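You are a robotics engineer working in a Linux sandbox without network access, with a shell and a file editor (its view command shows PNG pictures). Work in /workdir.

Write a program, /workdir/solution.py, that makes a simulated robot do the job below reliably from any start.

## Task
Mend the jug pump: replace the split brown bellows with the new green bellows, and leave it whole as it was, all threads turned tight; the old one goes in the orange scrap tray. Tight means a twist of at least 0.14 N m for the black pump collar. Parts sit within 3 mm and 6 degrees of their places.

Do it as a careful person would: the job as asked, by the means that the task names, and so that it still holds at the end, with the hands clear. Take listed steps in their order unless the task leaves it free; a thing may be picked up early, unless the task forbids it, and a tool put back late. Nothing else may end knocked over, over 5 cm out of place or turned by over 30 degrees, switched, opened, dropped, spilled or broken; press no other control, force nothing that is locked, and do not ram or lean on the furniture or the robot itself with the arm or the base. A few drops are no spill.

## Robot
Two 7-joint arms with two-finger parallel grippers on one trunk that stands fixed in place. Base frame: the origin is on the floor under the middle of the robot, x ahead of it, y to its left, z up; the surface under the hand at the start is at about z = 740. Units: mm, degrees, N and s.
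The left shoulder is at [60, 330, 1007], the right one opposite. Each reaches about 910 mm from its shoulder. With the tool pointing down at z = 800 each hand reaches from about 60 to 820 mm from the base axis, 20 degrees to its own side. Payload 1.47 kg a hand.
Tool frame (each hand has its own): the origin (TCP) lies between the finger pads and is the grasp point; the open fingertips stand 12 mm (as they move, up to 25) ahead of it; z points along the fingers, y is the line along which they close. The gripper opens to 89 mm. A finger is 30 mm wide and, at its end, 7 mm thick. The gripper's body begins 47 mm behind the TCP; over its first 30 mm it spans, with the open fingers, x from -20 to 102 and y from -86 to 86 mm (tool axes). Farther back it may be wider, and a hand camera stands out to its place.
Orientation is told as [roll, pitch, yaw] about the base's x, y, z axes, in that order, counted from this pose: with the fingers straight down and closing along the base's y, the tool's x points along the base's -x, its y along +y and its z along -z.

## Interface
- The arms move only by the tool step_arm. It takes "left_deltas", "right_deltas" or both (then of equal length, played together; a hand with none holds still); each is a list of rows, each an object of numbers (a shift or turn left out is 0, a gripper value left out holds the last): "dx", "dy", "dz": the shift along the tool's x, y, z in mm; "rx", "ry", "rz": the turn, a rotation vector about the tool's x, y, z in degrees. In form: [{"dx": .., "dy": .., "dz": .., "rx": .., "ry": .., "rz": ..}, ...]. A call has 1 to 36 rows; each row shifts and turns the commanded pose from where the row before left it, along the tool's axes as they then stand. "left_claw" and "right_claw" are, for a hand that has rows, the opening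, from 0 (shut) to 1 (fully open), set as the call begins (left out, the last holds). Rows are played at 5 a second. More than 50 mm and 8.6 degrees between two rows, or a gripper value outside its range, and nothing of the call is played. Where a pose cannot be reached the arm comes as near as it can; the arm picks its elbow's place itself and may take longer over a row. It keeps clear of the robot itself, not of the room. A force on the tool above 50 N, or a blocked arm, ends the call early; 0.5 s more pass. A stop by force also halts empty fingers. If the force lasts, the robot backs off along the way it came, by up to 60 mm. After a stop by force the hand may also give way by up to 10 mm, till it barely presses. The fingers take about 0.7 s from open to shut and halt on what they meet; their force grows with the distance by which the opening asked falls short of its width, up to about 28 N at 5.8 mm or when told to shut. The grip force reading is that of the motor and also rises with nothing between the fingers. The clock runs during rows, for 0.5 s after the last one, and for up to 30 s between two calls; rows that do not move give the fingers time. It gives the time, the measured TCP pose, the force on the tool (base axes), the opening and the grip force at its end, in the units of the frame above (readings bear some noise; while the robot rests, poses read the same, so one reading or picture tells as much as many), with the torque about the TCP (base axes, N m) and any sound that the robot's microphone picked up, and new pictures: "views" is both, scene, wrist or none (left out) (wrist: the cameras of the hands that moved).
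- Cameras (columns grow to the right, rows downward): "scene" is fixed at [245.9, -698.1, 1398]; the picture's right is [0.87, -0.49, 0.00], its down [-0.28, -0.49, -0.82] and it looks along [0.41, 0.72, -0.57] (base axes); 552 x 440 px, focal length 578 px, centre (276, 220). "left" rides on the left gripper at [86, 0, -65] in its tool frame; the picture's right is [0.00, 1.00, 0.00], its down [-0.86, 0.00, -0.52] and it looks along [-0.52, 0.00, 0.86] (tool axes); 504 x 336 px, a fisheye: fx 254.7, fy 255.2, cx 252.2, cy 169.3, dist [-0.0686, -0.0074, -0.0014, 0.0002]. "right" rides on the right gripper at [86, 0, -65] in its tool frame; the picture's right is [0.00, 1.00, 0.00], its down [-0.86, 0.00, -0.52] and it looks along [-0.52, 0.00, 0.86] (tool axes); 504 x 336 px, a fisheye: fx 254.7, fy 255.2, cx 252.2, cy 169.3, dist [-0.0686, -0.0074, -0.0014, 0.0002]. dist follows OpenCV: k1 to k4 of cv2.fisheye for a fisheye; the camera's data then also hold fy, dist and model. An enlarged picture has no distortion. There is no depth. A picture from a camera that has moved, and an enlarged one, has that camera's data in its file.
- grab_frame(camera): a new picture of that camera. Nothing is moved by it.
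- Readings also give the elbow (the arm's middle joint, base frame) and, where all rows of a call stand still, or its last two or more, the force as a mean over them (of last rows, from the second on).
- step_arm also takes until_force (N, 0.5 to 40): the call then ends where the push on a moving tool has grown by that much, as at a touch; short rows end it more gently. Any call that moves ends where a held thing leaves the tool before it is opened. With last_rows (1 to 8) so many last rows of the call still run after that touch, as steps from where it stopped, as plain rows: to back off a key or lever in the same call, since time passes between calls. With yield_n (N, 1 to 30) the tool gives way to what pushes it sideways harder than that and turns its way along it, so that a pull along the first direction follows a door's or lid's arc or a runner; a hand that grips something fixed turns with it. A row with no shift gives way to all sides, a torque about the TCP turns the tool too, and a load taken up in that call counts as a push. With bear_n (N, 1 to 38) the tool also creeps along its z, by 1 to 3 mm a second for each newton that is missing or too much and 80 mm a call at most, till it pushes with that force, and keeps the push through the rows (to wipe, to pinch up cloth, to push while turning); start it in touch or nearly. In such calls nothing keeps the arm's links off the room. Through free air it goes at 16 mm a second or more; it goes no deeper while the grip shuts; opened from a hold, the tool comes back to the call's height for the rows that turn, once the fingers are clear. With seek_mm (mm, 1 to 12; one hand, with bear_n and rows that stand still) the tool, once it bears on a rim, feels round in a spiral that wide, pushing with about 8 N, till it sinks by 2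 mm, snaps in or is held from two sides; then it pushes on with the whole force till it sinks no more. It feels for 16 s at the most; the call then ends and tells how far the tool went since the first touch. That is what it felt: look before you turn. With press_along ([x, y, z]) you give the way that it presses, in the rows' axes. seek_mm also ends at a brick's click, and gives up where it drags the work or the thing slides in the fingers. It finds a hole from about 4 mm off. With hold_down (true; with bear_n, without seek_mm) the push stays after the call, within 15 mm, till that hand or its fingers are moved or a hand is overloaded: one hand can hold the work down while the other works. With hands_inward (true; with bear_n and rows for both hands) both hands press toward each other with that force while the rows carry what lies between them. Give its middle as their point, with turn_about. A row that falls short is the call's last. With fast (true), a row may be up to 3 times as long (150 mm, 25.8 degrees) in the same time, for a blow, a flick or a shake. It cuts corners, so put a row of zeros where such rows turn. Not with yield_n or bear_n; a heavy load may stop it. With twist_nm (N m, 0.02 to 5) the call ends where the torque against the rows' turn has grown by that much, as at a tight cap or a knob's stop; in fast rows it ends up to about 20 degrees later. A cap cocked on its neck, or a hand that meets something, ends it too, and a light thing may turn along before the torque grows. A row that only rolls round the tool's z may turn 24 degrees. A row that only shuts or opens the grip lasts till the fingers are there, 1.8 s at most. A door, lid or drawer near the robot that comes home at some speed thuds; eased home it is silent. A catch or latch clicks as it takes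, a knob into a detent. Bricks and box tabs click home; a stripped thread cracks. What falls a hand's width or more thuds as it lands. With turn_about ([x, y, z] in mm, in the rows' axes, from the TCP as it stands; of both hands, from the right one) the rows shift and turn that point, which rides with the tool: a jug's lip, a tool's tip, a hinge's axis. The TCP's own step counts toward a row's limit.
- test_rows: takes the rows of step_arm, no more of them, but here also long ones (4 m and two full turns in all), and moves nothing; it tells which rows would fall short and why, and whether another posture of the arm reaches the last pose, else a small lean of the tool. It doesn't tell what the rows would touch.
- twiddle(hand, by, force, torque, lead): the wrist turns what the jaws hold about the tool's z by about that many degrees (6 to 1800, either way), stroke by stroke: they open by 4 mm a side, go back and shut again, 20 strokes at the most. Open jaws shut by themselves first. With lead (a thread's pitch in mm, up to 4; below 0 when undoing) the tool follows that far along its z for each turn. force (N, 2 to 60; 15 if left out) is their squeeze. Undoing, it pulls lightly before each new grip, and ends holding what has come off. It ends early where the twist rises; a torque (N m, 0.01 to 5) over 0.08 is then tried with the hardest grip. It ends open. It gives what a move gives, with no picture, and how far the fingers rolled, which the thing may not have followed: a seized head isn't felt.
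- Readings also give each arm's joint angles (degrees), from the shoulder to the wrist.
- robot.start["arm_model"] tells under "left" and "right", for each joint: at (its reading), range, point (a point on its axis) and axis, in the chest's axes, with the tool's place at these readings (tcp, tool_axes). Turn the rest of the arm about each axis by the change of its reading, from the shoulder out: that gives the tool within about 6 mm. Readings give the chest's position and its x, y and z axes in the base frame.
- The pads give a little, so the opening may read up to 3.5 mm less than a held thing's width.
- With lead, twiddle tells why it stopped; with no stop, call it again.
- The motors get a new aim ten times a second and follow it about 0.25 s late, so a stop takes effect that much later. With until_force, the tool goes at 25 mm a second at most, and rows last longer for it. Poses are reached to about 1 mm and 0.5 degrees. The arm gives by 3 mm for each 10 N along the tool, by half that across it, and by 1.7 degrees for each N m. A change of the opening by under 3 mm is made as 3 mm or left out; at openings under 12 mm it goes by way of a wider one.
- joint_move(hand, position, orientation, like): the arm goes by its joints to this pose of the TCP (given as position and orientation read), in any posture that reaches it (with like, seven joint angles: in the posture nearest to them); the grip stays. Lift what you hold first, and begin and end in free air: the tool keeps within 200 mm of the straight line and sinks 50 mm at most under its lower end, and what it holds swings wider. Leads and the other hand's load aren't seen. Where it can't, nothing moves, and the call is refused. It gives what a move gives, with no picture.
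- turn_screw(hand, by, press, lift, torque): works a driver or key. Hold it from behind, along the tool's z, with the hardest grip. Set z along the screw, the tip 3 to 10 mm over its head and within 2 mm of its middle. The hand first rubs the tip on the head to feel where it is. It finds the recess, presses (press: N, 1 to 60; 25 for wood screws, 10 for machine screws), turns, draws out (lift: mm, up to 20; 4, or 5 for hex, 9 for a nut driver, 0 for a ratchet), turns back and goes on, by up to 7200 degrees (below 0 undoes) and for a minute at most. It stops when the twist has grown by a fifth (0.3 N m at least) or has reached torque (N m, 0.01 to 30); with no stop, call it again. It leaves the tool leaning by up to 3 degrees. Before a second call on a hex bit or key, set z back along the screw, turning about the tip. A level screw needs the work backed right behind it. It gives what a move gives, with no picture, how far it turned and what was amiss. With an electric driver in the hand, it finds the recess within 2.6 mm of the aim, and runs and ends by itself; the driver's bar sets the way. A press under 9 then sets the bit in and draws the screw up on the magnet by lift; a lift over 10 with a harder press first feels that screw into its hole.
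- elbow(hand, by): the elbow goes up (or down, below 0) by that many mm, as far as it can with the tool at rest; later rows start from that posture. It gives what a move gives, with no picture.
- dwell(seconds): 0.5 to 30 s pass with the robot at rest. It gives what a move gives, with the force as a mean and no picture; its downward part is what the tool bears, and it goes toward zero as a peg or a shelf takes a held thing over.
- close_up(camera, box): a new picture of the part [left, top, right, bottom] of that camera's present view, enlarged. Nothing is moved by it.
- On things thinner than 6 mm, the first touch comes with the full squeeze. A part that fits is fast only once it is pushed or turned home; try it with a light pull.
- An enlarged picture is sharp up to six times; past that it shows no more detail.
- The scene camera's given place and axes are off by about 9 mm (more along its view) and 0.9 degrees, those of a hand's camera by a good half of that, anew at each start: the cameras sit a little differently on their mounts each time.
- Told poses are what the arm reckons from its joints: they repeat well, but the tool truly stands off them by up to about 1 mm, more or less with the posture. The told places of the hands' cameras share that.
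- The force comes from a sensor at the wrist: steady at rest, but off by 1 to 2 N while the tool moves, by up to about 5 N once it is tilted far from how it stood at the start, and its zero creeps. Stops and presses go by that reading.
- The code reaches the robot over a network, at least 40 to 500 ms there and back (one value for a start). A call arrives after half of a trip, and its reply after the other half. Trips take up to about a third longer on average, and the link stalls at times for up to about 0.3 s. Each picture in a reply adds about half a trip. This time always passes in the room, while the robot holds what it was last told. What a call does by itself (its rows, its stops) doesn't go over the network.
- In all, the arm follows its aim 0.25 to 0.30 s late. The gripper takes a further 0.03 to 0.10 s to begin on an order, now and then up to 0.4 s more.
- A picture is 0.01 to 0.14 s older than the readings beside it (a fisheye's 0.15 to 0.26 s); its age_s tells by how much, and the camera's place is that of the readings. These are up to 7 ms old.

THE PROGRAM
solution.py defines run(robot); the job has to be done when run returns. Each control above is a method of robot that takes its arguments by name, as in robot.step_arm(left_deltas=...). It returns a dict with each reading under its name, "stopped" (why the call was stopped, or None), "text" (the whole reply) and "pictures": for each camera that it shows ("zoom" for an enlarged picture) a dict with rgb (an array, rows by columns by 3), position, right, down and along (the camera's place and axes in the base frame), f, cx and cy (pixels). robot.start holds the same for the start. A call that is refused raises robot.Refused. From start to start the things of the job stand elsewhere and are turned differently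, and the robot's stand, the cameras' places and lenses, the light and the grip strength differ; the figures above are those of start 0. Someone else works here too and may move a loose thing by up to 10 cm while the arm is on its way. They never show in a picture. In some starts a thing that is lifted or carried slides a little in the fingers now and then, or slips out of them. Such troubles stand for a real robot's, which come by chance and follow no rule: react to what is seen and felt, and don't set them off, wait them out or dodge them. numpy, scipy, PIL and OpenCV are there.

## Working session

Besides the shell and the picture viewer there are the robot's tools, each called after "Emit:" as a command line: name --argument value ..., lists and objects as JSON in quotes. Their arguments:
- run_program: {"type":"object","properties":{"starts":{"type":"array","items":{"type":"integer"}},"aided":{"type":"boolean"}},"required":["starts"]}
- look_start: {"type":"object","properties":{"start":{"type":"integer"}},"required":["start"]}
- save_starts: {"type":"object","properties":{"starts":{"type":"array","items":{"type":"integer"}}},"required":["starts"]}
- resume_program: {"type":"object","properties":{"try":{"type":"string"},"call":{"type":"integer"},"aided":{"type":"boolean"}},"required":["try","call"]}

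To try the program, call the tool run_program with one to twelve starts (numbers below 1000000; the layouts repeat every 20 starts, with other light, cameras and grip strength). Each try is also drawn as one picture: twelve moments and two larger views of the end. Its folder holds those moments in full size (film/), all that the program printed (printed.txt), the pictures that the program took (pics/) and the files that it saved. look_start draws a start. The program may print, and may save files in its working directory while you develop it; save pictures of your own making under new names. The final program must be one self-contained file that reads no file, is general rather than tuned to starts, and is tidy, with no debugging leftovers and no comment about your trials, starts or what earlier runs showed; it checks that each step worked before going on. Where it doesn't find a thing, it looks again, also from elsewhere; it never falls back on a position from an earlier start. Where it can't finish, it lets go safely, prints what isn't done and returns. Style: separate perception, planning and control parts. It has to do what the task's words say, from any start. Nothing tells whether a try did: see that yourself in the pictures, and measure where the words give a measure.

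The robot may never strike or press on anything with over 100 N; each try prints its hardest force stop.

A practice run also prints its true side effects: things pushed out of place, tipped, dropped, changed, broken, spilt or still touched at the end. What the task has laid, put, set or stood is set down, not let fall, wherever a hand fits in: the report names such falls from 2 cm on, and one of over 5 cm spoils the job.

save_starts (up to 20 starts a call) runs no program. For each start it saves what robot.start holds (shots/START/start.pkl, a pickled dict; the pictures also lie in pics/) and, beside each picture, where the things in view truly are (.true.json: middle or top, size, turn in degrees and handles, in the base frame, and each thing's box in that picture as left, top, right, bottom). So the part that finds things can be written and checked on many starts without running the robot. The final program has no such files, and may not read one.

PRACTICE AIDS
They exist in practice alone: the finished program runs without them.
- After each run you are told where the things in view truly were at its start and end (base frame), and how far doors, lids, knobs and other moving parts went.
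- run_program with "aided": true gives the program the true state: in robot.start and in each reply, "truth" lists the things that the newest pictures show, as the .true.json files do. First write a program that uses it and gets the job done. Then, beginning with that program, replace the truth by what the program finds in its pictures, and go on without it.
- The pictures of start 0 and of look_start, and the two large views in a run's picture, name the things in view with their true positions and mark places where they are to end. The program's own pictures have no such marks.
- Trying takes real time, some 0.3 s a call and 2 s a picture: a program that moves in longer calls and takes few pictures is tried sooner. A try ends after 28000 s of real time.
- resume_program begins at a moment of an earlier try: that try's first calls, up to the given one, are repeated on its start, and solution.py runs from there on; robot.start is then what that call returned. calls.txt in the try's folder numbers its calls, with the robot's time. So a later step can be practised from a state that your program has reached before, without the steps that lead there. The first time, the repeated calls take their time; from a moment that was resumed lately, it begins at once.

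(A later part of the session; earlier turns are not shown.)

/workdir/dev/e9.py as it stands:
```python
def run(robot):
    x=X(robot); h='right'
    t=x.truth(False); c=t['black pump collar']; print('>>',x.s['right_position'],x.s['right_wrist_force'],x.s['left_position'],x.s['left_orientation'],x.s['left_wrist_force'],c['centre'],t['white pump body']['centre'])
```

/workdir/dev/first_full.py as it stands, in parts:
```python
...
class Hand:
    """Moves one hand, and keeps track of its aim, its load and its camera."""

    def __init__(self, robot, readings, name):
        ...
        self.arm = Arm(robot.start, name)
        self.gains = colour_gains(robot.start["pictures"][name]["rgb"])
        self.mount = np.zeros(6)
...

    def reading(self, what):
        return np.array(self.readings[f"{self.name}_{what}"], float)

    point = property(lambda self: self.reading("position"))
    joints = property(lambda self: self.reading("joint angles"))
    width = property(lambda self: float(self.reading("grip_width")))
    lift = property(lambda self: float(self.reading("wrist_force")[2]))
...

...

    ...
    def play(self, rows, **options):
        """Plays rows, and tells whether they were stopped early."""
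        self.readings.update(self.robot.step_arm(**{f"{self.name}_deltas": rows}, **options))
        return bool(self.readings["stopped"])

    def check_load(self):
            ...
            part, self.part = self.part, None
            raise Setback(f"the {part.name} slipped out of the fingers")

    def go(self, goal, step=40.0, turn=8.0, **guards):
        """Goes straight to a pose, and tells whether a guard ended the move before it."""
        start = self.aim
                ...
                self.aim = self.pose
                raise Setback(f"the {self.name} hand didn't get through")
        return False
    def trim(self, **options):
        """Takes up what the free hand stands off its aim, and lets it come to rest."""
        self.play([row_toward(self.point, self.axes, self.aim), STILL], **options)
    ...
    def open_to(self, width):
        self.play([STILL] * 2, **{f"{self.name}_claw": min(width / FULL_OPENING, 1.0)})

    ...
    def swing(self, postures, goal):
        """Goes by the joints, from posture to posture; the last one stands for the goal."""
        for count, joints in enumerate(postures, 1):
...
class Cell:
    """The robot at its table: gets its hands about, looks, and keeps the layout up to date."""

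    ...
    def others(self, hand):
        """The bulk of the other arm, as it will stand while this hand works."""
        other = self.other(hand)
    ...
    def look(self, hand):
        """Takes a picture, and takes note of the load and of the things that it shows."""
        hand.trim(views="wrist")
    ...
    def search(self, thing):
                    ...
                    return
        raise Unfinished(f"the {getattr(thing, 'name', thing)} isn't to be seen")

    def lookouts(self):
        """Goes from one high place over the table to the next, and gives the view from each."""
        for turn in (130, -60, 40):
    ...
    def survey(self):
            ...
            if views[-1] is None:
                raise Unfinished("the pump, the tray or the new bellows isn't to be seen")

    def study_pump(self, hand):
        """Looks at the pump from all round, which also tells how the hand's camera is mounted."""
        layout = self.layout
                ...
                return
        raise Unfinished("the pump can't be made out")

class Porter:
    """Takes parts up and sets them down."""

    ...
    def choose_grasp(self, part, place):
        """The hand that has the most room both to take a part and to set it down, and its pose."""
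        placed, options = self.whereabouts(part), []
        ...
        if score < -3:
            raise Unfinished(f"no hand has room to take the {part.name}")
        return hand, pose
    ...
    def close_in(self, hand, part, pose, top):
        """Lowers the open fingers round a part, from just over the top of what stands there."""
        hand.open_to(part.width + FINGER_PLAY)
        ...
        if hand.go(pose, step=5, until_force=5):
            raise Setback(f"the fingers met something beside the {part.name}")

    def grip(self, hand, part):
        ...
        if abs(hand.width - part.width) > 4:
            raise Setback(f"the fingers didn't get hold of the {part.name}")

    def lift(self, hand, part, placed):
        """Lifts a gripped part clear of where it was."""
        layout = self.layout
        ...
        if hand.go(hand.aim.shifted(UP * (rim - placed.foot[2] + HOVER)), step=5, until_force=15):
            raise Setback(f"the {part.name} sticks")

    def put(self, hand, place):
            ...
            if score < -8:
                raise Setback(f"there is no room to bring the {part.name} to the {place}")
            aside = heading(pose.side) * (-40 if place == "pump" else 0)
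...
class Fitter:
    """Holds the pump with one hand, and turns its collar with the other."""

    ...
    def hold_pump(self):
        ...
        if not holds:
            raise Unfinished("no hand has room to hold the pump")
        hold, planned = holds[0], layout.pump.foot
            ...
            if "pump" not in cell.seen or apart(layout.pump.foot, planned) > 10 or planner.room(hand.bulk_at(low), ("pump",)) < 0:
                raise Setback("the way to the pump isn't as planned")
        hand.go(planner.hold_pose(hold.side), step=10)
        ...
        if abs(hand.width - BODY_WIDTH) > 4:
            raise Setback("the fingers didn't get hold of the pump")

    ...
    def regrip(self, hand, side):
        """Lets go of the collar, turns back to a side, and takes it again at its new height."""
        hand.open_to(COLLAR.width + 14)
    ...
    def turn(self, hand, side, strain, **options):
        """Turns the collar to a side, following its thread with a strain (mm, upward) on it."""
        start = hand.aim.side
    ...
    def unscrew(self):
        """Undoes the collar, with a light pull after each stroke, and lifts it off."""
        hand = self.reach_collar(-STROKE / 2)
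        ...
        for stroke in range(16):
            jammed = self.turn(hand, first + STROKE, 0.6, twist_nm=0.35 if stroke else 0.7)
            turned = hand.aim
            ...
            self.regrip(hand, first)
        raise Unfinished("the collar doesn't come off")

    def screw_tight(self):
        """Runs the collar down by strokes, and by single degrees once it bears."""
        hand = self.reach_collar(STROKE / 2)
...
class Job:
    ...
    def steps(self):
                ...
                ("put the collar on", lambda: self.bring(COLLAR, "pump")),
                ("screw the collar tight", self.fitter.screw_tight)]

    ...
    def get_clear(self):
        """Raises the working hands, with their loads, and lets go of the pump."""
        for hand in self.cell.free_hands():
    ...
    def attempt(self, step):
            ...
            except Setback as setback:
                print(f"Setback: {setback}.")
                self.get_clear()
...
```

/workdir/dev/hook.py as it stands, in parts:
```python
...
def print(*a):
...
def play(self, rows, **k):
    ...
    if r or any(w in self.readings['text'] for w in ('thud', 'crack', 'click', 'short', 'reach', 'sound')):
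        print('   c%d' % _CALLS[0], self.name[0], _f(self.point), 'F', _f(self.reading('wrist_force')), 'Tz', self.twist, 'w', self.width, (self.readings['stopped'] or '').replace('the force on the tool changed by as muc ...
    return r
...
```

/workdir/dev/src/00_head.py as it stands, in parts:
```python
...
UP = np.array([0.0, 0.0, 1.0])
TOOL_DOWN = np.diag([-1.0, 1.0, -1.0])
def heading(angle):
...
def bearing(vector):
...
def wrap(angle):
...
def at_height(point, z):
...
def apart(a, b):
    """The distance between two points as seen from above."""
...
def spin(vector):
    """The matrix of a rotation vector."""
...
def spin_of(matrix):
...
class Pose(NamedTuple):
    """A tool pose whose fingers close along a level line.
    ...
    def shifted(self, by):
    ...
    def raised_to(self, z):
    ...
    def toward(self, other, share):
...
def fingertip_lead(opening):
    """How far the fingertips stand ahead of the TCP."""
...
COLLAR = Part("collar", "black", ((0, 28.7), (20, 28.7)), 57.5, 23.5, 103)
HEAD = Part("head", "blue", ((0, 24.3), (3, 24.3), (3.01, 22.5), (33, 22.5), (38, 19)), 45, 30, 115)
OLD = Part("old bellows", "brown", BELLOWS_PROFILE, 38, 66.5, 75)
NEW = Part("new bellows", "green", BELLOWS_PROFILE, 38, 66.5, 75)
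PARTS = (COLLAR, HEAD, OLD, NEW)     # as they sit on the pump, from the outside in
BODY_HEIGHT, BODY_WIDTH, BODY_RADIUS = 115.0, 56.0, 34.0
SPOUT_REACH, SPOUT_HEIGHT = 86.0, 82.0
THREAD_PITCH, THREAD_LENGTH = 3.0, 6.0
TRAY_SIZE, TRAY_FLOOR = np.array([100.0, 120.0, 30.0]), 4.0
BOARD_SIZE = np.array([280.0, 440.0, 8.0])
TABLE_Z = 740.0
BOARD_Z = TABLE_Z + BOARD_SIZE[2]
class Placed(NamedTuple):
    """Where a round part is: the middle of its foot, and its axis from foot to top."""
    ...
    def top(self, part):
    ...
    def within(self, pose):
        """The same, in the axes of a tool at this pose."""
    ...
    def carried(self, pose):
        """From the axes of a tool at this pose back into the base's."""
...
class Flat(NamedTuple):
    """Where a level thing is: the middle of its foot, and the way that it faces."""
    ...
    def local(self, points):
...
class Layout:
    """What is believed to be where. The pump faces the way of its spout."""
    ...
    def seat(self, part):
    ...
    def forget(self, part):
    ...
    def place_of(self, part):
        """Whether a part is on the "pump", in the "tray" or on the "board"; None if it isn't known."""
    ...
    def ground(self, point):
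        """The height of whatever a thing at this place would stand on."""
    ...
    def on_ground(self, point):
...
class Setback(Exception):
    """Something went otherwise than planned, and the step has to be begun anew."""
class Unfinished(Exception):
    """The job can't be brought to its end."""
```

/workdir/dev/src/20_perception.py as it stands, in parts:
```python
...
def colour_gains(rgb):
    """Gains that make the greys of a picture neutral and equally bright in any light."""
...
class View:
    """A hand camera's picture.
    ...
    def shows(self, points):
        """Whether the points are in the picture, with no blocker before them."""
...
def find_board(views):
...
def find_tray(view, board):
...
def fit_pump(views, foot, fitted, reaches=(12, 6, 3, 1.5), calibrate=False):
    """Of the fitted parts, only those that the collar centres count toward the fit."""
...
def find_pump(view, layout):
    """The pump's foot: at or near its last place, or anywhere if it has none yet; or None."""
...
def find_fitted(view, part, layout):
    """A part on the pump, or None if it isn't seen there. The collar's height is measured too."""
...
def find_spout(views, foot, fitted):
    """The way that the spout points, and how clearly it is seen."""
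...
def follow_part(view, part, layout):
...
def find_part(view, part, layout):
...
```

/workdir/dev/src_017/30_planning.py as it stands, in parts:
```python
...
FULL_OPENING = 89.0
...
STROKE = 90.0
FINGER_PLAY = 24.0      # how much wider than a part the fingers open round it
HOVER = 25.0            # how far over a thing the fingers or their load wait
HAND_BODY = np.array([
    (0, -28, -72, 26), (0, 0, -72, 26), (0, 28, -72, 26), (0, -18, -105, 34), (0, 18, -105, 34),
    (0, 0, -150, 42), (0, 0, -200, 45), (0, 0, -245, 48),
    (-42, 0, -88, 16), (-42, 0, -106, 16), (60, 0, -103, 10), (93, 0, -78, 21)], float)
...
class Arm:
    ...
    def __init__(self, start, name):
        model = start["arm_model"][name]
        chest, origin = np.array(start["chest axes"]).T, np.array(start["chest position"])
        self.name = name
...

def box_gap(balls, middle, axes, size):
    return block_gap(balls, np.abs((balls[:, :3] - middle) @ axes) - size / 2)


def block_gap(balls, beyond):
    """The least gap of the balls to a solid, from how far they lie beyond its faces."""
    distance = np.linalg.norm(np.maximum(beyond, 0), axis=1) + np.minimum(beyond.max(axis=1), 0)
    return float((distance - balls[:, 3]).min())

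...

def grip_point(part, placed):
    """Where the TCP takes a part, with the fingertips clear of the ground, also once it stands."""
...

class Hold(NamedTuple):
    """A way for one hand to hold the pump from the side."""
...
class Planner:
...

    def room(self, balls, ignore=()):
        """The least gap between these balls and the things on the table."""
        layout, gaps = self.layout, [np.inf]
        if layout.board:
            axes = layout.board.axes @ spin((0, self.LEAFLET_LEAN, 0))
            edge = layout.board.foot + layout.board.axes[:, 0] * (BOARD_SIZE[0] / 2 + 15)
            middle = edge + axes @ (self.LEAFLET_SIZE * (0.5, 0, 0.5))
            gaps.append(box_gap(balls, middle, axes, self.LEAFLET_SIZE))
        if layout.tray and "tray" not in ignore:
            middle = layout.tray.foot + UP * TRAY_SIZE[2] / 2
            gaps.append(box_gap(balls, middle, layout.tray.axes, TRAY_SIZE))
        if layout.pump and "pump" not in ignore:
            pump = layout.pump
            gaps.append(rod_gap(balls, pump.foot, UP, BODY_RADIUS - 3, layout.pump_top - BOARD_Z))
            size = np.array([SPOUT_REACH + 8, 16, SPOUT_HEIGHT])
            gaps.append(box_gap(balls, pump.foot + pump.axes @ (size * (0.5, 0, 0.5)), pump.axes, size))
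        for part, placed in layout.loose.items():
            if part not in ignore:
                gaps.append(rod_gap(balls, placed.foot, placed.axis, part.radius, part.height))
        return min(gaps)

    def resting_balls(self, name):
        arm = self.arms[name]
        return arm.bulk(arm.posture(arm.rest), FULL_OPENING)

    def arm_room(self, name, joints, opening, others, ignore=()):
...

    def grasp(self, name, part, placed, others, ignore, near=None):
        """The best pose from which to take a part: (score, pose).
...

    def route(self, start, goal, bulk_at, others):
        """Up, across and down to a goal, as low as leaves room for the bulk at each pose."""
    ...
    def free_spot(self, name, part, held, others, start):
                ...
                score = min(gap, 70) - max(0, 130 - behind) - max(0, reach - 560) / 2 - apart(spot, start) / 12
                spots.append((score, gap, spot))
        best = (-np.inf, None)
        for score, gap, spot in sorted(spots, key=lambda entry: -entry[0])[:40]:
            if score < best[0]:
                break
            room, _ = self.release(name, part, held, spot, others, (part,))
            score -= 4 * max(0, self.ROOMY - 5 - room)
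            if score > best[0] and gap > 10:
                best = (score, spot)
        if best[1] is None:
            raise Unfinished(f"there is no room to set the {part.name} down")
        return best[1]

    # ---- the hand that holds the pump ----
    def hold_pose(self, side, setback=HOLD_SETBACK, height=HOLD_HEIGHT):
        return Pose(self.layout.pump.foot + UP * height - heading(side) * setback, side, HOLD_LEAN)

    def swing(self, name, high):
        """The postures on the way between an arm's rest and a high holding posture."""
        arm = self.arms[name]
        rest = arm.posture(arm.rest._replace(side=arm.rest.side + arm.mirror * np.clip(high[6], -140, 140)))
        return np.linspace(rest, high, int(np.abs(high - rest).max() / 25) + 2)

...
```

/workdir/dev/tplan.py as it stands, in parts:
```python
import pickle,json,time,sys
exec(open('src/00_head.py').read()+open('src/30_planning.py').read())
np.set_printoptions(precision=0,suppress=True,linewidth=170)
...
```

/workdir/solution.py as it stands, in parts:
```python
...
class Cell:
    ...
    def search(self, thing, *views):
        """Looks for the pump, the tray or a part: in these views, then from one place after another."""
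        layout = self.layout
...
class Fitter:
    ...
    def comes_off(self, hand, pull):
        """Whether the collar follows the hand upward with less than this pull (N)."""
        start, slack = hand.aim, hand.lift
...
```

```bash
cd /workdir/dev; python3 - <<'E'
def sub(path, old, new):
    s=open(path).read()
    assert s.count(old)==1, (path, s.count(old), old[:60])
    open(path,'w').write(s.replace(old,new))
P='src/30_planning.py'
s=open(P).read()
a=s.index('def grip_point'); b=s.index('class Hold(')
s=s[:a]+'''def hops(start, end):
    """The postures that lead from one to another in small steps."""
    return np.linspace(start, end, int(np.abs(end - start).max() / 25) + 2)[1:]


def grip_pose(part, placed, side, lean):
    """The pose that takes a part, with the fingertips clear of the ground, also once it is turned over."""
    if placed.stands:
        return Pose(placed.foot + UP * (part.grip + abs(lean) / 8), side, lean)
    high, wide = (part.radius, part.height / 2) if placed.lies else (part.height / 2, part.radius)
    back = -heading(side) * np.sign(lean) * (LOWEST_GRIP - wide)
    return Pose(placed.middle(part) + UP * (LOWEST_GRIP - high) + back, side, lean)


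def resting_pose(part, held, spot, side):
    """The pose that sets a held part down on a spot, as near to upright as the hand can lean."""
    upright = np.degrees(np.arctan2(held.axis[0], -held.axis[2]))
    quarters = np.ceil((abs(upright) - MOST_LEAN) / 90)
    middle = spot + UP * (part.radius if quarters == 1 else part.height / 2)
    pose = Pose(middle, side, float(upright - np.sign(upright) * 90 * quarters))
    return pose.shifted(-pose.axes @ held.middle(part))


def sits_well(part, held):
    """Whether a part is held from above, as it has to be for the pump or the tray."""
    return held.tilt > 168 and np.linalg.norm(held.foot - (0, 0, part.grip)) < 9


def moves_left(layout):
    """The parts that still have to be moved and where to, in their order."""
    unopened = OLD in layout.fitted
    moves = [(part, "board") for part in (COLLAR, HEAD) if unopened and part in layout.fitted]
    moves += [(OLD, "tray")] * (layout.place_of(OLD) != "tray")
    return moves + [(part, "pump") for part in (NEW, HEAD, COLLAR) if unopened or part not in layout.fitted]


'''+s[b:]
open(P,'w').write(s)
sub(P,"HOVER = 25.0            # how far over a thing the fingers or their load wait\n",
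"HOVER = 25.0            # how far over a thing the fingers or their load wait\nLOWEST_GRIP = 31.0      # how far over the ground the TCP has to stay at any lean\nMOST_LEAN = 68.0\n")
sub(P,'''def box_gap(balls, middle, axes, size):
    return block_gap(balls, np.abs((balls[:, :3] - middle) @ axes) - size / 2)
''','''def box_gap(balls, middle, axes, size):
    return block_gap(balls, np.abs((balls[:, :3] - middle) @ axes) - size / 2)


def tray_gap(balls, tray):
    beyond = np.abs(tray.local(balls[:, :3]) - UP * TRAY_SIZE[2] / 2) - TRAY_SIZE / 2
    return block_gap(balls, np.c_[np.abs(beyond[:, :2].max(axis=1) + 3) - 3, beyond[:, 2]])
''')
s=open(P).read()
a=s.index('    def room(self'); b=s.index('    def resting_balls')
s=s[:a]+'''    def room(self, balls, ignore=()):
        """The least gap between these balls and the things on the table."""
        layout, gaps = self.layout, [np.inf]
        if layout.board:
            gaps.append(self.leaflet_gap(balls))
        if layout.tray:
            gaps.append(tray_gap(balls, layout.tray))
        if layout.pump and "pump" not in ignore:
            pump, spout = layout.pump, np.array([SPOUT_REACH + 8, 16, SPOUT_HEIGHT])
            gaps.append(rod_gap(balls, pump.foot, UP, BODY_RADIUS - 3, layout.pump_top - pump.foot[2]))
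            gaps.append(box_gap(balls, pump.foot + pump.axes @ (spout * (0.5, 0, 0.5)), pump.axes, spout))
        for part, placed in layout.loose.items():
            if part not in ignore:
                gaps.append(rod_gap(balls, placed.foot, placed.axis, part.radius, part.height))
        return min(gaps)

    def leaflet_gap(self, balls):
        """The leaflet leans back somewhere behind the board, and behind all the loose parts."""
        board = self.layout.board
        fronts = [board.local(placed.middle(part))[0] + 35 for part, placed in self.layout.loose.items()]
        edge = board.foot + board.axes[:, 0] * (max([BOARD_SIZE[0] / 2, *fronts]) + 15)
        axes = board.axes @ spin((0, self.LEAFLET_LEAN, 0))
        return box_gap(balls, edge + axes @ (self.LEAFLET_SIZE * (0.5, 0, 0.5)), axes, self.LEAFLET_SIZE)

'''+s[b:]
a=s.index('    def grasp(self'); b=s.index('    def route(self')
s=s[:a]+'''    def grasp(self, name, part, placed, others, ignore):
        """The best pose from which to take a part: (score, pose).

        One that has fallen over is taken at a lean, so that leaning the other way turns it up.
        """
        sides = self.sides(name, placed.foot)
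        if placed.stands:
            ways = [(side, lean) for lean in (0, 20, -20, 40) for side in sides]
        elif placed.lies:
            ways = [(bearing(placed.axis) + turn, lean) for turn, lean in ((180, 50), (0, -35), (180, 62))]
        else:
            ways = [(side, 50) for side in sides]
        poses = [self.arms[name].wound(grip_pose(part, placed, *way)) for way in ways]
        return self.best_pose(name, poses, part.width + FINGER_PLAY, others, ignore)

    def shifting_grasp(self, name, part, placed, others):
        """The best pose from which to take a lying part just as it lies: (score, pose)."""
        poses = [self.arms[name].wound(grip_pose(part, placed, bearing(placed.axis) + turn, 0)) for turn in (0, 180)]
        return self.best_pose(name, poses, part.width + FINGER_PLAY, others, (part,))

    def across(self, name, part, placed, others):
        """The best pose from which to see a fallen part from the side: (score, pose)."""
        point = placed.middle(part) + UP * 85
        poses = [self.arms[name].wound(Pose(point + UP * lift, bearing(placed.axis) + turn))
                 for lift in (0, 50) for turn in (90, -90, 60, -60, 120, -120)]
        return self.best_pose(name, poses, FULL_OPENING, others)

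    def release(self, name, part, held, spot, others, ignore, near=None):
        """The best pose that sets a held part down on a spot: (score, pose).

        One that can't be stood up yet is laid so that it can be from there.
        """
        poses = [resting_pose(part, held, spot, side) for side in self.sides(name, spot)]
        if held.carried(poses[0]).lies:
            scores = [self.grasp(name, part, held.carried(pose), others, ignore)[0] for pose in poses]
            poses = [pose for pose, score in zip(poses, scores) if score > 12]
        return self.best_pose(name, poses, part.width + FINGER_PLAY, others, ignore, near)

'''+s[b:]
open(P,'w').write(s)
sub(P,'''                spots.append((score, gap, spot))
        best = (-np.inf, None)
        for score, gap, spot in sorted(spots, key=lambda entry: -entry[0])[:40]:
            if score < best[0]:
                break
            room, _ = self.release(name, part, held, spot, others, (part,))
            score -= 4 * max(0, self.ROOMY - 5 - room)
            if score > best[0] and gap > 10:
                best = (score, spot)
        if best[1] is None:
            raise Unfinished(f"there is no room to set the {part.name} down")
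        return best[1]
''','''                if gap > 18 and self.layout.ground(spot) == BOARD_Z:
                    spots.append((score, spot))
        best = (-np.inf, None)
        for score, spot in sorted(spots, key=lambda entry: -entry[0])[:40]:
            if score < best[0]:
                break
            room, _ = self.release(name, part, held, spot, others, (part,))
            best = max(best, (score - 4 * max(0, self.ROOMY - 5 - room), spot), key=lambda entry: entry[0])
        if best[1] is None:
            raise Setback(f"there is no room to set the {part.name} down")
        return best[1]
''')
sub(P,'''        return Pose(self.layout.pump.foot + UP * height - heading(side) * setback, side, HOLD_LEAN)
''','''        return Pose(at_height(self.layout.pump.foot, BOARD_Z + height) - heading(side) * setback, side, HOLD_LEAN)
''')
sub(P,'''        """The postures on the way between an arm's rest and a high holding posture."""''','''        """The postures on the way from an arm's rest to a high holding posture."""''')
sub(P,'''        return np.linspace(rest, high, int(np.abs(high - rest).max() / 25) + 2)''','''        return [rest, *hops(rest, high)]''')
E
cat > src/40_control.py <<'E'

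# ======================================================================================
# Control
# ======================================================================================

STILL = {"dx": 0.0}
TIGHT = 0.32        # N m: well over the 0.14 asked, so that the collar is at its stop
NUDGES = [np.zeros(3)] + [1.3 * heading(way) for way in (0, 180, 60, 240, 120, 300)]


def row_toward(point, axes, pose):
    values = np.r_[(pose.point - point) @ axes, spin_of(axes.T @ pose.axes)]
    return dict(zip(("dx", "dy", "dz", "rx", "ry", "rz"), map(float, values)))


class Hand:
    """Moves one hand, and keeps track of its aim, its load and its camera."""

    def __init__(self, robot, readings, name):
        self.robot, self.readings, self.name = robot, readings, name
        self.arm = Arm(robot.start, name)
        self.gains = colour_gains(robot.start["pictures"][name]["rgb"])
        self.mount = np.zeros(6)
        self.part = self.held = None        # the load, and where it sits in the tool's axes
        self.hold = None                    # how it holds the pump
        self.aim = self.pose_near(self.arm.outward(self.point) + self.arm.mirror * self.joints[6])

    def reading(self, what):
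        return np.array(self.readings[f"{self.name}_{what}"], float)

    point = property(lambda self: self.reading("position"))
    joints = property(lambda self: self.reading("joint angles"))
    width = property(lambda self: float(self.reading("grip_width")))
    lift = property(lambda self: float(self.reading("wrist_force")[2]))
    twist = property(lambda self: float(self.reading("torque")[2]))

    @property
    def axes(self):
        return Rotation.from_euler("xyz", self.reading("orientation"), degrees=True).as_matrix() @ TOOL_DOWN

    @property
    def pose(self):
        return self.pose_near(self.aim.side)

    def pose_near(self, side):
        x, y, z = self.axes.T
        return Pose(self.point, side + wrap(bearing(y) + 90 - side), float(np.degrees(np.arctan2(x[2], -z[2]))))

    def bulk_at(self, pose):
        balls = hand_balls(pose.point, pose.axes, self.width)
        return np.vstack([balls, self.held.carried(pose).balls(self.part)]) if self.part else balls

    def call(self, control, **arguments):
        try:
            self.readings.update(control(**arguments))
        except self.robot.Refused as refusal:
            raise Setback(f"the {self.name} arm refused a move ({refusal})") from refusal

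    def play(self, rows, **options):
        """Plays rows, and tells whether they were stopped early."""
        self.call(self.robot.step_arm, **{f"{self.name}_deltas": rows}, **options)
        return bool(self.readings["stopped"])

    def check_load(self):
        if self.part and self.width < self.part.width - 8:
            part, self.part = self.part, None
            raise Setback(f"the {part.name} slipped out of the fingers")

    def go(self, goal, step=40.0, turn=8.0, **guards):
        """Goes straight to a pose, and tells whether a guard ended the move before it."""
        start = self.aim
        line = np.r_[goal.point - start.point, goal.side - start.side, goal.lean - start.lean]
        count = int(np.ceil(max(np.linalg.norm(line[:3]) / step, np.abs(line[3:]).sum() / turn) - 0.01))
        way = [start.toward(goal, share) for share in np.linspace(0, 1, count + 1)]
        for first in range(0, count, 36):
            stretch = way[first:first + 37]
            stopped = self.play([row_toward(a.point, a.axes, b) for a, b in zip(stretch, stretch[1:])], **guards)
            self.aim = stretch[-1]
            if stopped:
                now = self.pose_near((stretch[0].side + stretch[-1].side) / 2)
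                gone = np.r_[now.point - start.point, now.side - start.side, now.lean - start.lean]
                self.aim = now if "twist_nm" in guards else start.toward(goal, gone @ line / (line @ line))
            self.check_load()
            if stopped and guards:
                return True
            if stopped or np.linalg.norm(self.point - self.aim.point) > 15:
                self.aim = self.pose
                raise Setback(f"the {self.name} hand didn't get through")
        return False

    def trim(self, **options):
        """Takes up what the free hand stands off its aim, and lets it come to rest."""
        self.play([row_toward(self.point, self.axes, self.aim), STILL], **options)
        self.check_load()

    def open_to(self, width):
        self.play([STILL] * 2, **{f"{self.name}_claw": min(width / FULL_OPENING, 1.0)})

    def shut(self):
        self.play([STILL] * 3, **{f"{self.name}_claw": 0.0})

    def swing(self, postures, goal):
        """Goes by the joints, from posture to posture; the last one stands for the goal."""
        for count, joints in enumerate(postures, 1):
            point, axes = (goal.point, goal.axes) if count == len(postures) else self.arm.forward(joints)[:2]
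            with warnings.catch_warnings():
                warnings.simplefilter("ignore")
                angles = Rotation.from_matrix(axes @ TOOL_DOWN).as_euler("xyz", degrees=True)
            self.call(self.robot.joint_move, hand=self.name, position=point.tolist(),
                      orientation=angles.tolist(), like=joints.tolist())
            if self.readings["stopped"]:
                raise Setback(f"the {self.name} arm didn't get through")
        self.aim = goal


class Cell:
    """The robot at its table: gets its hands about, looks, and keeps the layout up to date."""

    def __init__(self, robot):
        self.readings = dict(robot.start)
        self.hands = {name: Hand(robot, self.readings, name) for name in ("left", "right")}
        self.layout = Layout(fitted={part: part.seat for part in (OLD, HEAD, COLLAR)})
        self.seen = set()       # what the last picture showed
        self.studied = None     # where the pump stood when its spout was last made out
        self.planner = Planner({name: hand.arm for name, hand in self.hands.items()}, self.layout)

    def other(self, hand):
        return self.hands[self.planner.other(hand.name)]

    def free_hands(self):
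        """The hands that don't hold the pump, the one nearest to it first."""
        hands = [hand for hand in self.hands.values() if not hand.hold]
        return sorted(hands, key=lambda hand: apart(hand.point, self.layout.pump.foot)) if self.layout.pump else hands

    def loaded_hand(self):
        return next((hand for hand in self.hands.values() if hand.part), None)

    def others(self, hand):
        """The bulk of the other arm, as it will stand while this hand works."""
        other = self.other(hand)
        return other.arm.bulk(other.joints, other.width) if other.hold else self.planner.resting_balls(other.name)

    # ---- getting about ----

    def travel(self, hand, goal):
        if not self.other(hand).hold:
            self.rest(self.other(hand))
        self.follow(hand, goal)

    def follow(self, hand, goal):
        for pose in self.planner.route(hand.aim, goal, hand.bulk_at, self.others(hand)):
            hand.go(pose, step=30 if hand.part else 45)

    def rest(self, hand):
        if np.linalg.norm(hand.aim.point - hand.arm.rest.point) > 1:
            self.follow(hand, hand.arm.rest)

    # ---- looking ----

    def view(self, hand):
        """Takes a picture with a hand's camera."""
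        hand.trim(views="wrist")
        other = self.other(hand)
        blockers = [finger_balls(hand.point, hand.axes, hand.width) + (0, 0, 0, 3),
                    hand.arm.column_balls(), other.arm.bulk(other.joints, other.width)]
        if hand.part:
            blockers.append(hand.held.carried(hand.pose).balls(hand.part))
        return View(self.readings["pictures"][hand.name], hand.axes, hand.mount, hand.gains, np.vstack(blockers))

    def look(self, hand):
        """Takes a picture, and takes note of the load and of the things that it shows."""
        view = self.view(hand)
        if hand.part:
            hand.held = find_held(view, hand.part, hand.pose, hand.held)
        self.take_note(view)
        return view

    def take_note(self, view):
        layout = self.layout
        tray, foot, self.seen = find_tray(view, layout.board), find_pump(view, layout), {"board"}
        if tray:
            layout.tray = tray
            self.seen.add("tray")
        if foot is not None:
            layout.pump = Flat(foot, layout.pump.facing if layout.pump else 0.0)
            self.seen.add("pump")
        for part in layout.loose if layout.pump else ():
            placed = follow_part(view, part, layout)
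            if placed:
                layout.loose[part] = placed
                self.seen.add(part)

    def confirm(self, thing, view):
        """Where the last look shows a part, or whether it shows another thing; if not, searches for it."""
        if thing in self.layout.fitted:
            found = "pump" in self.seen and find_fitted(view, thing, self.layout)
        else:
            found = thing in self.seen and self.layout.loose.get(thing, True)
        if not found:
            self.search(thing, view)
        return found

    def search(self, thing, *views):
        """Looks for the pump, the tray or a part: in these views, then from one place after another."""
        for view in itertools.chain(views, self.lookouts()):
            self.take_note(view)
            if self.pick_out(thing, view) if thing in PARTS else thing in self.seen:
                return
        raise Unfinished(f"the {getattr(thing, 'name', thing)} isn't to be seen")

    def pick_out(self, part, view):
        """Notes where a view shows a part, loose or on the pump; False if it doesn't show it."""
        layout = self.layout
        loose = find_part(view, part, layout)
        fitted = not loose and "pump" in self.seen and find_fitted(view, part, layout)
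        if loose:
            layout.forget(part)
            layout.loose[part] = loose
        elif fitted:
            layout.forget(part)
            layout.fitted[part] = fitted.foot[2] - layout.pump.foot[2]
        return bool(loose or fitted)

    def lookouts(self):
        """Goes from one high place over the table to the next, and gives the view from each."""
        for turn, sideways in ((130, 100), (-60, 100), (40, 220), (-120, 0)):
            for hand in self.free_hands():
                middle = self.layout.board.foot if self.layout.board else np.array([450.0, 0, 0])
                point = hand.arm.within_reach(at_height(middle + (-60, sideways * hand.arm.mirror, 0), 1060))
                self.travel(hand, Pose(point, hand.arm.outward(point) - hand.arm.mirror * turn))
                yield self.view(hand)

    def survey(self):
        """Finds the board, the pump, the tray and the new bellows."""
        views = [self.view(hand) for hand in self.hands.values()]
        for hand in self.hands.values():
            hand.swing(hops(hand.joints, hand.arm.posture(hand.arm.rest)), hand.arm.rest)
        layout, lookouts = self.layout, self.lookouts()
        while True:
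            layout.board = layout.board or find_board(views)
            for view in views if layout.board else ():
                self.take_note(view)
                placed = layout.pump and NEW not in layout.loose and find_part(view, NEW, layout)
                if placed:
                    layout.loose[NEW] = placed
            if layout.pump and layout.tray and layout.loose:
                return
            views = views[-1:] + [next(lookouts, None)]
            if views[-1] is None:
                raise Unfinished("the pump, the tray or the new bellows isn't to be seen")

    def study_pump(self, hand):
        """Looks at the pump from all round, which also tells how the hand's camera is mounted."""
        layout = self.layout
        for _ in range(3):
            views = []
            for turn, height in ((-125, 110), (-40, 45), (45, 110), (130, 45)):
                point = hand.arm.within_reach(at_height(layout.pump.foot, layout.pump_top + height))
                self.travel(hand, Pose(point, hand.arm.outward(point) + turn))
                views.append(self.look(hand))
            fit = fit_pump(views, layout.pump.foot, layout.fitted, (16, 8, 4, 2, 1.5), calibrate=True)
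            facing, clearness = find_spout(views, fit.placed.foot, layout.fitted)
            if fit.support > 0.6 and clearness > 1:
                hand.mount = fit.mount
                self.take_note(views[-1])
                layout.pump, self.studied = Flat(layout.on_ground(fit.placed.foot), facing), fit.placed.foot
                return
        raise Unfinished("the pump can't be made out")


class Porter:
    """Takes parts up and sets them down."""

    def __init__(self, cell):
        self.cell, self.layout, self.planner = cell, cell.layout, cell.planner

    def target(self, hand, part, place):
        """The spot that a part is to stand on; on the board, a free one near the hand."""
        if place == "pump":
            return self.layout.pump.foot + UP * (part.seat + (THREAD_LENGTH if part is COLLAR else 0))
        if place == "tray":
            return self.layout.tray.foot + UP * TRAY_FLOOR
        return self.planner.free_spot(hand.name, part, hand.held, self.cell.others(hand), hand.point)

    def whereabouts(self, part):
        return self.layout.loose.get(part) or Placed(self.layout.seat(part))

    def best_hand(self, part, rate):
        """The hand that is rated best, or is nearest to a part: (score, pose, hand)."""
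        options = [(*rate(hand.name, self.cell.others(hand), hand), hand) for hand in self.cell.free_hands()]
        return max(options, key=lambda option: option[0] - apart(option[2].point, self.whereabouts(part).foot) / 60)

    def choose_grasp(self, part, place):
        """The hand that has the most room both to take a part and to set it down, and its pose."""
        planner, placed = self.planner, self.whereabouts(part)

        def rate(name, others, hand):
            score, pose = planner.grasp(name, part, placed, others, (part, self.layout.place_of(part)))
            if pose and place != "board" and sits_well(part, placed.within(pose)):
                spot = self.target(hand, part, place)
                score = min(score, planner.release(name, part, placed.within(pose), spot, others, (part, place))[0])
            return score, pose

        score, pose, hand = self.best_hand(part, rate)
        if score < 3 and placed.lies:
            score, pose, hand = self.best_hand(part, lambda name, others, _: planner.shifting_grasp(name, part, placed, others))
        if score < -13:
            self.cell.search(part)
            raise Setback(f"no hand has room to take the {part.name}")
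        return hand, pose

    def examine(self, part):
        """Looks at a fallen part from near, where its outline tells which end is which."""
        placed = self.whereabouts(part)
        score, pose, hand = self.best_hand(part, lambda name, others, _: self.planner.across(name, part, placed, others))
        if score > 0:
            self.cell.travel(hand, pose)
            self.cell.search(part, self.cell.look(hand))

    def take(self, part, place):
        """Takes a part up; where it isn't as expected, only notes how it is."""
        if not self.whereabouts(part).stands:
            self.examine(part)
        expected = self.whereabouts(part)
        hand, pose = self.choose_grasp(part, place)
        self.cell.travel(hand, pose.shifted(UP * (HOVER + 35)))
        placed = self.cell.confirm(part, self.cell.look(hand))
        if placed and apart(placed.foot, expected.foot) < 12 and placed.axis @ expected.axis > 0.97:
            turned = wrap(bearing(placed.axis) - bearing(expected.axis)) if placed.lies else 0.0
            self.close_in(hand, part, grip_pose(part, placed, pose.side + turned, pose.lean), placed.top(part))
            self.grip(hand, part)
            self.lift(hand, part, placed)

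    def close_in(self, hand, part, pose, top):
        """Lowers the open fingers round a part, from just over the top of what stands there."""
        hand.open_to(part.width + FINGER_PLAY)
        hand.go(pose.raised_to(top + fingertip_lead(hand.width) + 10))
        hand.trim()
        if hand.go(pose, step=5, until_force=5):
            raise Setback(f"the fingers met something beside the {part.name}")

    def grip(self, hand, part):
        hand.shut()
        if abs(hand.width - part.width) > 4:
            raise Setback(f"the fingers didn't get hold of the {part.name}")

    def lift(self, hand, part, placed):
        """Lifts a gripped part clear of where it was."""
        on_pump, held = part in self.layout.fitted, placed.within(hand.pose)
        rise = HOVER + (self.layout.pump_top - placed.foot[2] if on_pump and part is COLLAR else 0)
        self.layout.forget(part)
        rise = max(rise, HOVER + self.layout.pump_top - placed.foot[2]) if on_pump else rise
        hand.part, hand.held = part, held._replace(foot=held.foot * (1, 0, 1))
        if hand.go(hand.aim.shifted(UP * rise), step=5, until_force=15):
            raise Setback(f"the {part.name} sticks")

    def put(self, hand, place):
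        """Sets the load down; where things aren't as expected, only notes how they are."""
        cell, layout, part = self.cell, self.layout, hand.part
        place = place if sits_well(part, hand.held) else "board"
        expected = self.target(hand, part, place)
        rim = {"pump": layout.pump_top, "tray": BOARD_Z + TRAY_SIZE[2], "board": BOARD_Z}[place]
        score, planned = self.planner.release(hand.name, part, hand.held, expected, cell.others(hand), (place,), hand.aim.side)
        if score < -13:
            self.put(hand, "board") if place != "board" else None
            raise Setback(f"there is no room to bring the {part.name} to the {place}")
        aside = heading(planned.side) * (-40 if place == "pump" else 0)
        cell.travel(hand, planned.shifted(aside + UP * (rim - expected[2] + HOVER)))
        view = cell.look(hand)
        if not cell.confirm(place == "pump" and layout.outermost or place, view):
            return
        spot = self.target(hand, part, place)
        pose = resting_pose(part, hand.held, spot, planned.side)
        if apart(spot, expected) > 10 or abs(pose.lean - planned.lean) > 6:
            return
        self.lower(hand, pose, rim - spot[2], 4.5 if part is COLLAR and place == "pump" else 9)
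        placed, hand.part = hand.held.carried(pose), None
        if place == "pump":
            layout.fitted[part] = spot[2] - layout.pump.foot[2]
        else:
            layout.loose[part] = placed
        self.let_go(hand, part, layout.pump_top if place == "pump" else placed.top(part))
        placed = cell.confirm(part, cell.look(hand))
        if placed and place == "pump" and part is HEAD and apart(placed.foot, layout.pump.foot) > 3:
            self.take(part, place)

    def lower(self, hand, pose, depth, tolerance):
        """Lowers the load from over a rim till it rests at a pose, feeling about where it catches."""
        hand.go(pose.shifted(UP * (depth + HOVER)))
        hand.go(pose.shifted(UP * (depth + 10)))
        for nudge in NUDGES:
            hand.go(pose.shifted(nudge).raised_to(hand.aim.point[2]))
            hand.trim()
            if not hand.go(pose.shifted(nudge - UP * 14), step=3, until_force=3):
                break
            if hand.point[2] < pose.point[2] + tolerance:
                return
            hand.go(hand.aim.shifted(UP * 4))
        raise Setback(f"the {hand.part.name} didn't come to rest")

    def let_go(self, hand, part, top):
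        hand.open_to(part.width + FINGER_PLAY)
        hand.go(hand.aim.raised_to(top + HOVER + 35), step=20)
        hand.open_to(FULL_OPENING)

    def unload(self):
        """Sets any load on the board or, failing that, on whatever is under it."""
        hand = self.cell.loaded_hand()
        for _ in range(4):
            with contextlib.suppress(Setback, Unfinished):
                if hand and hand.part:
                    self.put(hand, "board")
        if hand and hand.part:
            hand.go(hand.aim.raised_to(TABLE_Z + 15), step=5, until_force=3)
            part, hand.part = hand.part, None
            self.let_go(hand, part, hand.aim.point[2])


class Fitter:
    """Holds the pump with one hand, and turns its collar with the other."""

    def __init__(self, cell, porter):
        self.cell, self.porter, self.layout, self.planner = cell, porter, cell.layout, cell.planner
        self.failed_holds = 0       # in a row; each makes it try a less likely one

    @property
    def holder(self):
        return next((hand for hand in self.cell.hands.values() if hand.hold), None)

    def hold_pump(self):
        cell, layout, planner = self.cell, self.layout, self.planner
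        if apart(layout.pump.foot, cell.studied) > 12:
            cell.study_pump(min(cell.hands.values(), key=lambda hand: apart(hand.arm.shoulder, layout.pump.foot)))
            self.failed_holds = 0
        holds, planned = planner.holds(), layout.pump.foot
        if not holds:
            raise Unfinished("no hand has room to hold the pump")
        hold = holds[self.failed_holds % len(holds)]
        hand = cell.hands[hold.holder]
        for each in cell.hands.values():
            cell.rest(each)
        hand.hold, self.failed_holds = hold, self.failed_holds + 1
        hand.swing(planner.swing(hand.name, hold.high), planner.hold_pose(hold.side, HOLD_STANDOFF, HOLD_ENTRY))
        for height in (HOLD_LOOKOUT, HOLD_HEIGHT):
            hand.go(planner.hold_pose(hold.side, HOLD_STANDOFF, height), step=25)
            cell.look(hand)
            room = planner.room(hand.bulk_at(planner.hold_pose(hold.side, HOLD_STANDOFF)), ("pump",))
            if "pump" not in cell.seen or apart(layout.pump.foot, planned) > 12 or room < 0:
                raise Setback("the way to the pump isn't as planned")
        hand.go(planner.hold_pose(hold.side), step=10)
        hand.trim()
        hand.shut()
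        if abs(hand.width - BODY_WIDTH) > 4:
            raise Setback("the fingers didn't get hold of the pump")
        self.failed_holds = 0

    def release_pump(self):
        hand = self.holder
        if not hand:
            return
        self.cell.rest(self.cell.other(hand))
        if hand.aim.lean > MOST_LEAN:
            hand.open_to(FULL_OPENING)
            if hand.aim.point[2] < BOARD_Z + HOLD_HEIGHT + 5:
                hand.go(self.planner.hold_pose(hand.aim.side, HOLD_STANDOFF), step=15)
            hand.go(hand.aim.raised_to(BOARD_Z + HOLD_ENTRY), step=30)
        way_back = self.planner.swing(hand.name, hand.joints)[-2::-1]
        hand.swing([*way_back, hand.arm.posture(hand.arm.rest)], hand.arm.rest)
        hand.hold = None

    def gauge_collar(self, hand):
        """Looks at the collar, and corrects its reckoned height where that is clearly off."""
        placed = self.cell.confirm(COLLAR, self.cell.look(hand))
        if not placed:
            raise Setback("the collar wasn't seen on the pump")
        error = placed.foot[2] - self.layout.seat(COLLAR)[2]
        if abs(error) > 3.5:
            self.layout.fitted[COLLAR] += error

    def collar_pose(self, side):
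        return Pose(self.layout.seat(COLLAR) + UP * COLLAR.grip, side)

    def reach_collar(self, turn):
        """Takes the collar with the free hand, so far turned from the holder's side."""
        cell, layout = self.cell, self.layout
        if not self.holder:
            self.hold_pump()
        hand = cell.other(self.holder)
        side = hand.arm.wound(self.collar_pose(self.holder.hold.side)).side + turn
        cell.travel(hand, self.collar_pose(side).raised_to(layout.pump_top + HOVER + 20))
        self.gauge_collar(hand)
        self.porter.close_in(hand, COLLAR, self.collar_pose(side), layout.pump_top)
        self.porter.grip(hand, COLLAR)
        return hand

    def regrip(self, hand, side):
        """Lets go of the collar, turns back to a side, and takes it again at its new height."""
        hand.open_to(COLLAR.width + 14)
        hand.go(self.collar_pose(side), turn=20)
        hand.trim()
        self.porter.grip(hand, COLLAR)

    def turn(self, hand, side, strain, **options):
        """Turns the collar to a side, following its thread with a strain (mm, upward) on it."""
        start = hand.aim.side
        z = self.collar_pose(side).point[2] + (side - start) * THREAD_PITCH / 360
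        stopped = hand.go(hand.aim._replace(side=side).raised_to(z + strain), **options)
        self.layout.fitted[COLLAR] += (hand.aim.side - start) * THREAD_PITCH / 360
        return stopped

    def unscrew(self):
        """Undoes the collar, with a light pull after each stroke, and lifts it off."""
        hand = self.reach_collar(-STROKE / 2)
        first = hand.aim.side
        for stroke in range(16):
            jammed = self.turn(hand, first + STROKE, 0.6, twist_nm=0.35 if stroke else 0.7)
            if self.comes_off(hand, 9 if jammed else 4):
                self.porter.lift(hand, COLLAR, Placed(hand.point - UP * COLLAR.grip))
                return
            self.regrip(hand, first)
        raise Setback("the collar doesn't come off")

    def comes_off(self, hand, pull):
        """Whether the collar follows the hand upward with less than this pull (N)."""
        start, slack = hand.aim, hand.lift
        for rise in np.arange(2, 11, 2):
            hand.go(start.shifted(UP * rise))
            if slack - hand.lift > pull:
                hand.go(start)
                return False
        return True

    def screw_tight(self):
        """Runs the collar down by strokes, and by single degrees once it bears."""
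        hand, fitted = self.reach_collar(STROKE / 2), self.layout.fitted
        first, last, careful = hand.aim.side, hand.aim.side - STROKE, 0
        while hand.twist < TIGHT and fitted[COLLAR] > COLLAR.seat - 4:
            if hand.aim.side < last + 1:
                self.regrip(hand, first)
            elif careful:
                self.turn(hand, hand.aim.side - 1, -0.4)
                careful = 5 if hand.twist > 0.1 else careful - 1
            elif self.turn(hand, last, -0.4, turn=5, twist_nm=0.14) or hand.twist > 0.1:
                careful = 5
        twist, fitted[COLLAR] = hand.twist, max(fitted[COLLAR], COLLAR.seat)
        self.porter.let_go(hand, COLLAR, self.layout.pump_top)
        self.gauge_collar(hand)
        self.layout.tight = twist >= TIGHT and fitted[COLLAR] < COLLAR.seat + 2.5
        if not self.layout.tight:
            self.unscrew()
            raise Setback("the collar didn't run down its thread")


class Job:
    """Does whatever the layout calls for next, till the pump is mended."""

    MOST_ACTIONS, MOST_SETBACKS = 90, 16

    def __init__(self, robot):
        self.cell = Cell(robot)
        self.layout = self.cell.layout
        self.porter = Porter(self.cell)
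        self.fitter = Fitter(self.cell, self.porter)
        self.surveyed = False

    def still_to_do(self):
        steps = [f"bring the {part.name} to the {place}" for part, place in moves_left(self.layout)]
        return steps + ["screw the collar tight"] * (not self.layout.tight)

    def act(self):
        """Takes the next step; tells whether the job has been seen to be done."""
        cell, layout, porter = self.cell, self.layout, self.porter
        hand, (part, place) = cell.loaded_hand(), (moves_left(layout) or [(None, None)])[0]
        missing = [each for each in PARTS if layout.place_of(each) is None]
        if not hand:
            self.fitter.release_pump()
        if not self.surveyed:
            self.survey()
        elif hand:
            porter.put(hand, place if hand.part is part else "board")
        elif missing:
            cell.search(missing[0])
            if missing[0] in layout.loose and layout.loose[missing[0]].stands:
                porter.examine(missing[0])
        elif part is COLLAR and part in layout.fitted:
            self.fitter.unscrew()
        elif part:
            porter.take(part, place)
        elif not layout.tight:
            self.fitter.screw_tight()
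        else:
            cell.search(OLD)
            return not moves_left(layout)
        return False

    def survey(self):
        self.cell.survey()
        for hand in self.cell.hands.values():
            self.cell.study_pump(hand)
        self.surveyed = True

    def get_clear(self):
        """Raises the working hands, with their loads, and lets go of the pump."""
        for hand in self.cell.free_hands():
            if not hand.part:
                hand.open_to(hand.width + FINGER_PLAY)
            z = hand.aim.point[2]
            hand.go(hand.aim.raised_to(np.clip(1000, z, z + 100)), step=20)
            if not hand.part:
                hand.open_to(FULL_OPENING)
        self.fitter.release_pump()

    def mend(self):
        setbacks, in_trouble = 0, False
        for _ in range(self.MOST_ACTIONS):
            try:
                if in_trouble:
                    self.get_clear()
                    in_trouble = False
                if self.act():
                    return
            except Setback as setback:
                print(f"Setback: {setback}.")
                setbacks, in_trouble = setbacks + 1, True
                if setbacks == self.MOST_SETBACKS:
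                    break
        raise Unfinished("it has been tried too often")

    def do(self):
        try:
            self.mend()
            print("The pump is mended, and the old bellows is in the tray.")
        except Unfinished as reason:
            for step in (self.get_clear, self.porter.unload):
                with contextlib.suppress(Setback):
                    step()
            print(f"Stopped, as {reason}. Not done: {'; '.join(self.still_to_do()) or 'the last check'}.")
        for hand in self.cell.free_hands():
            with contextlib.suppress(Setback):
                self.cell.rest(hand)


def run(robot):
    Job(robot).do()
E
```

```text
(no output)
```

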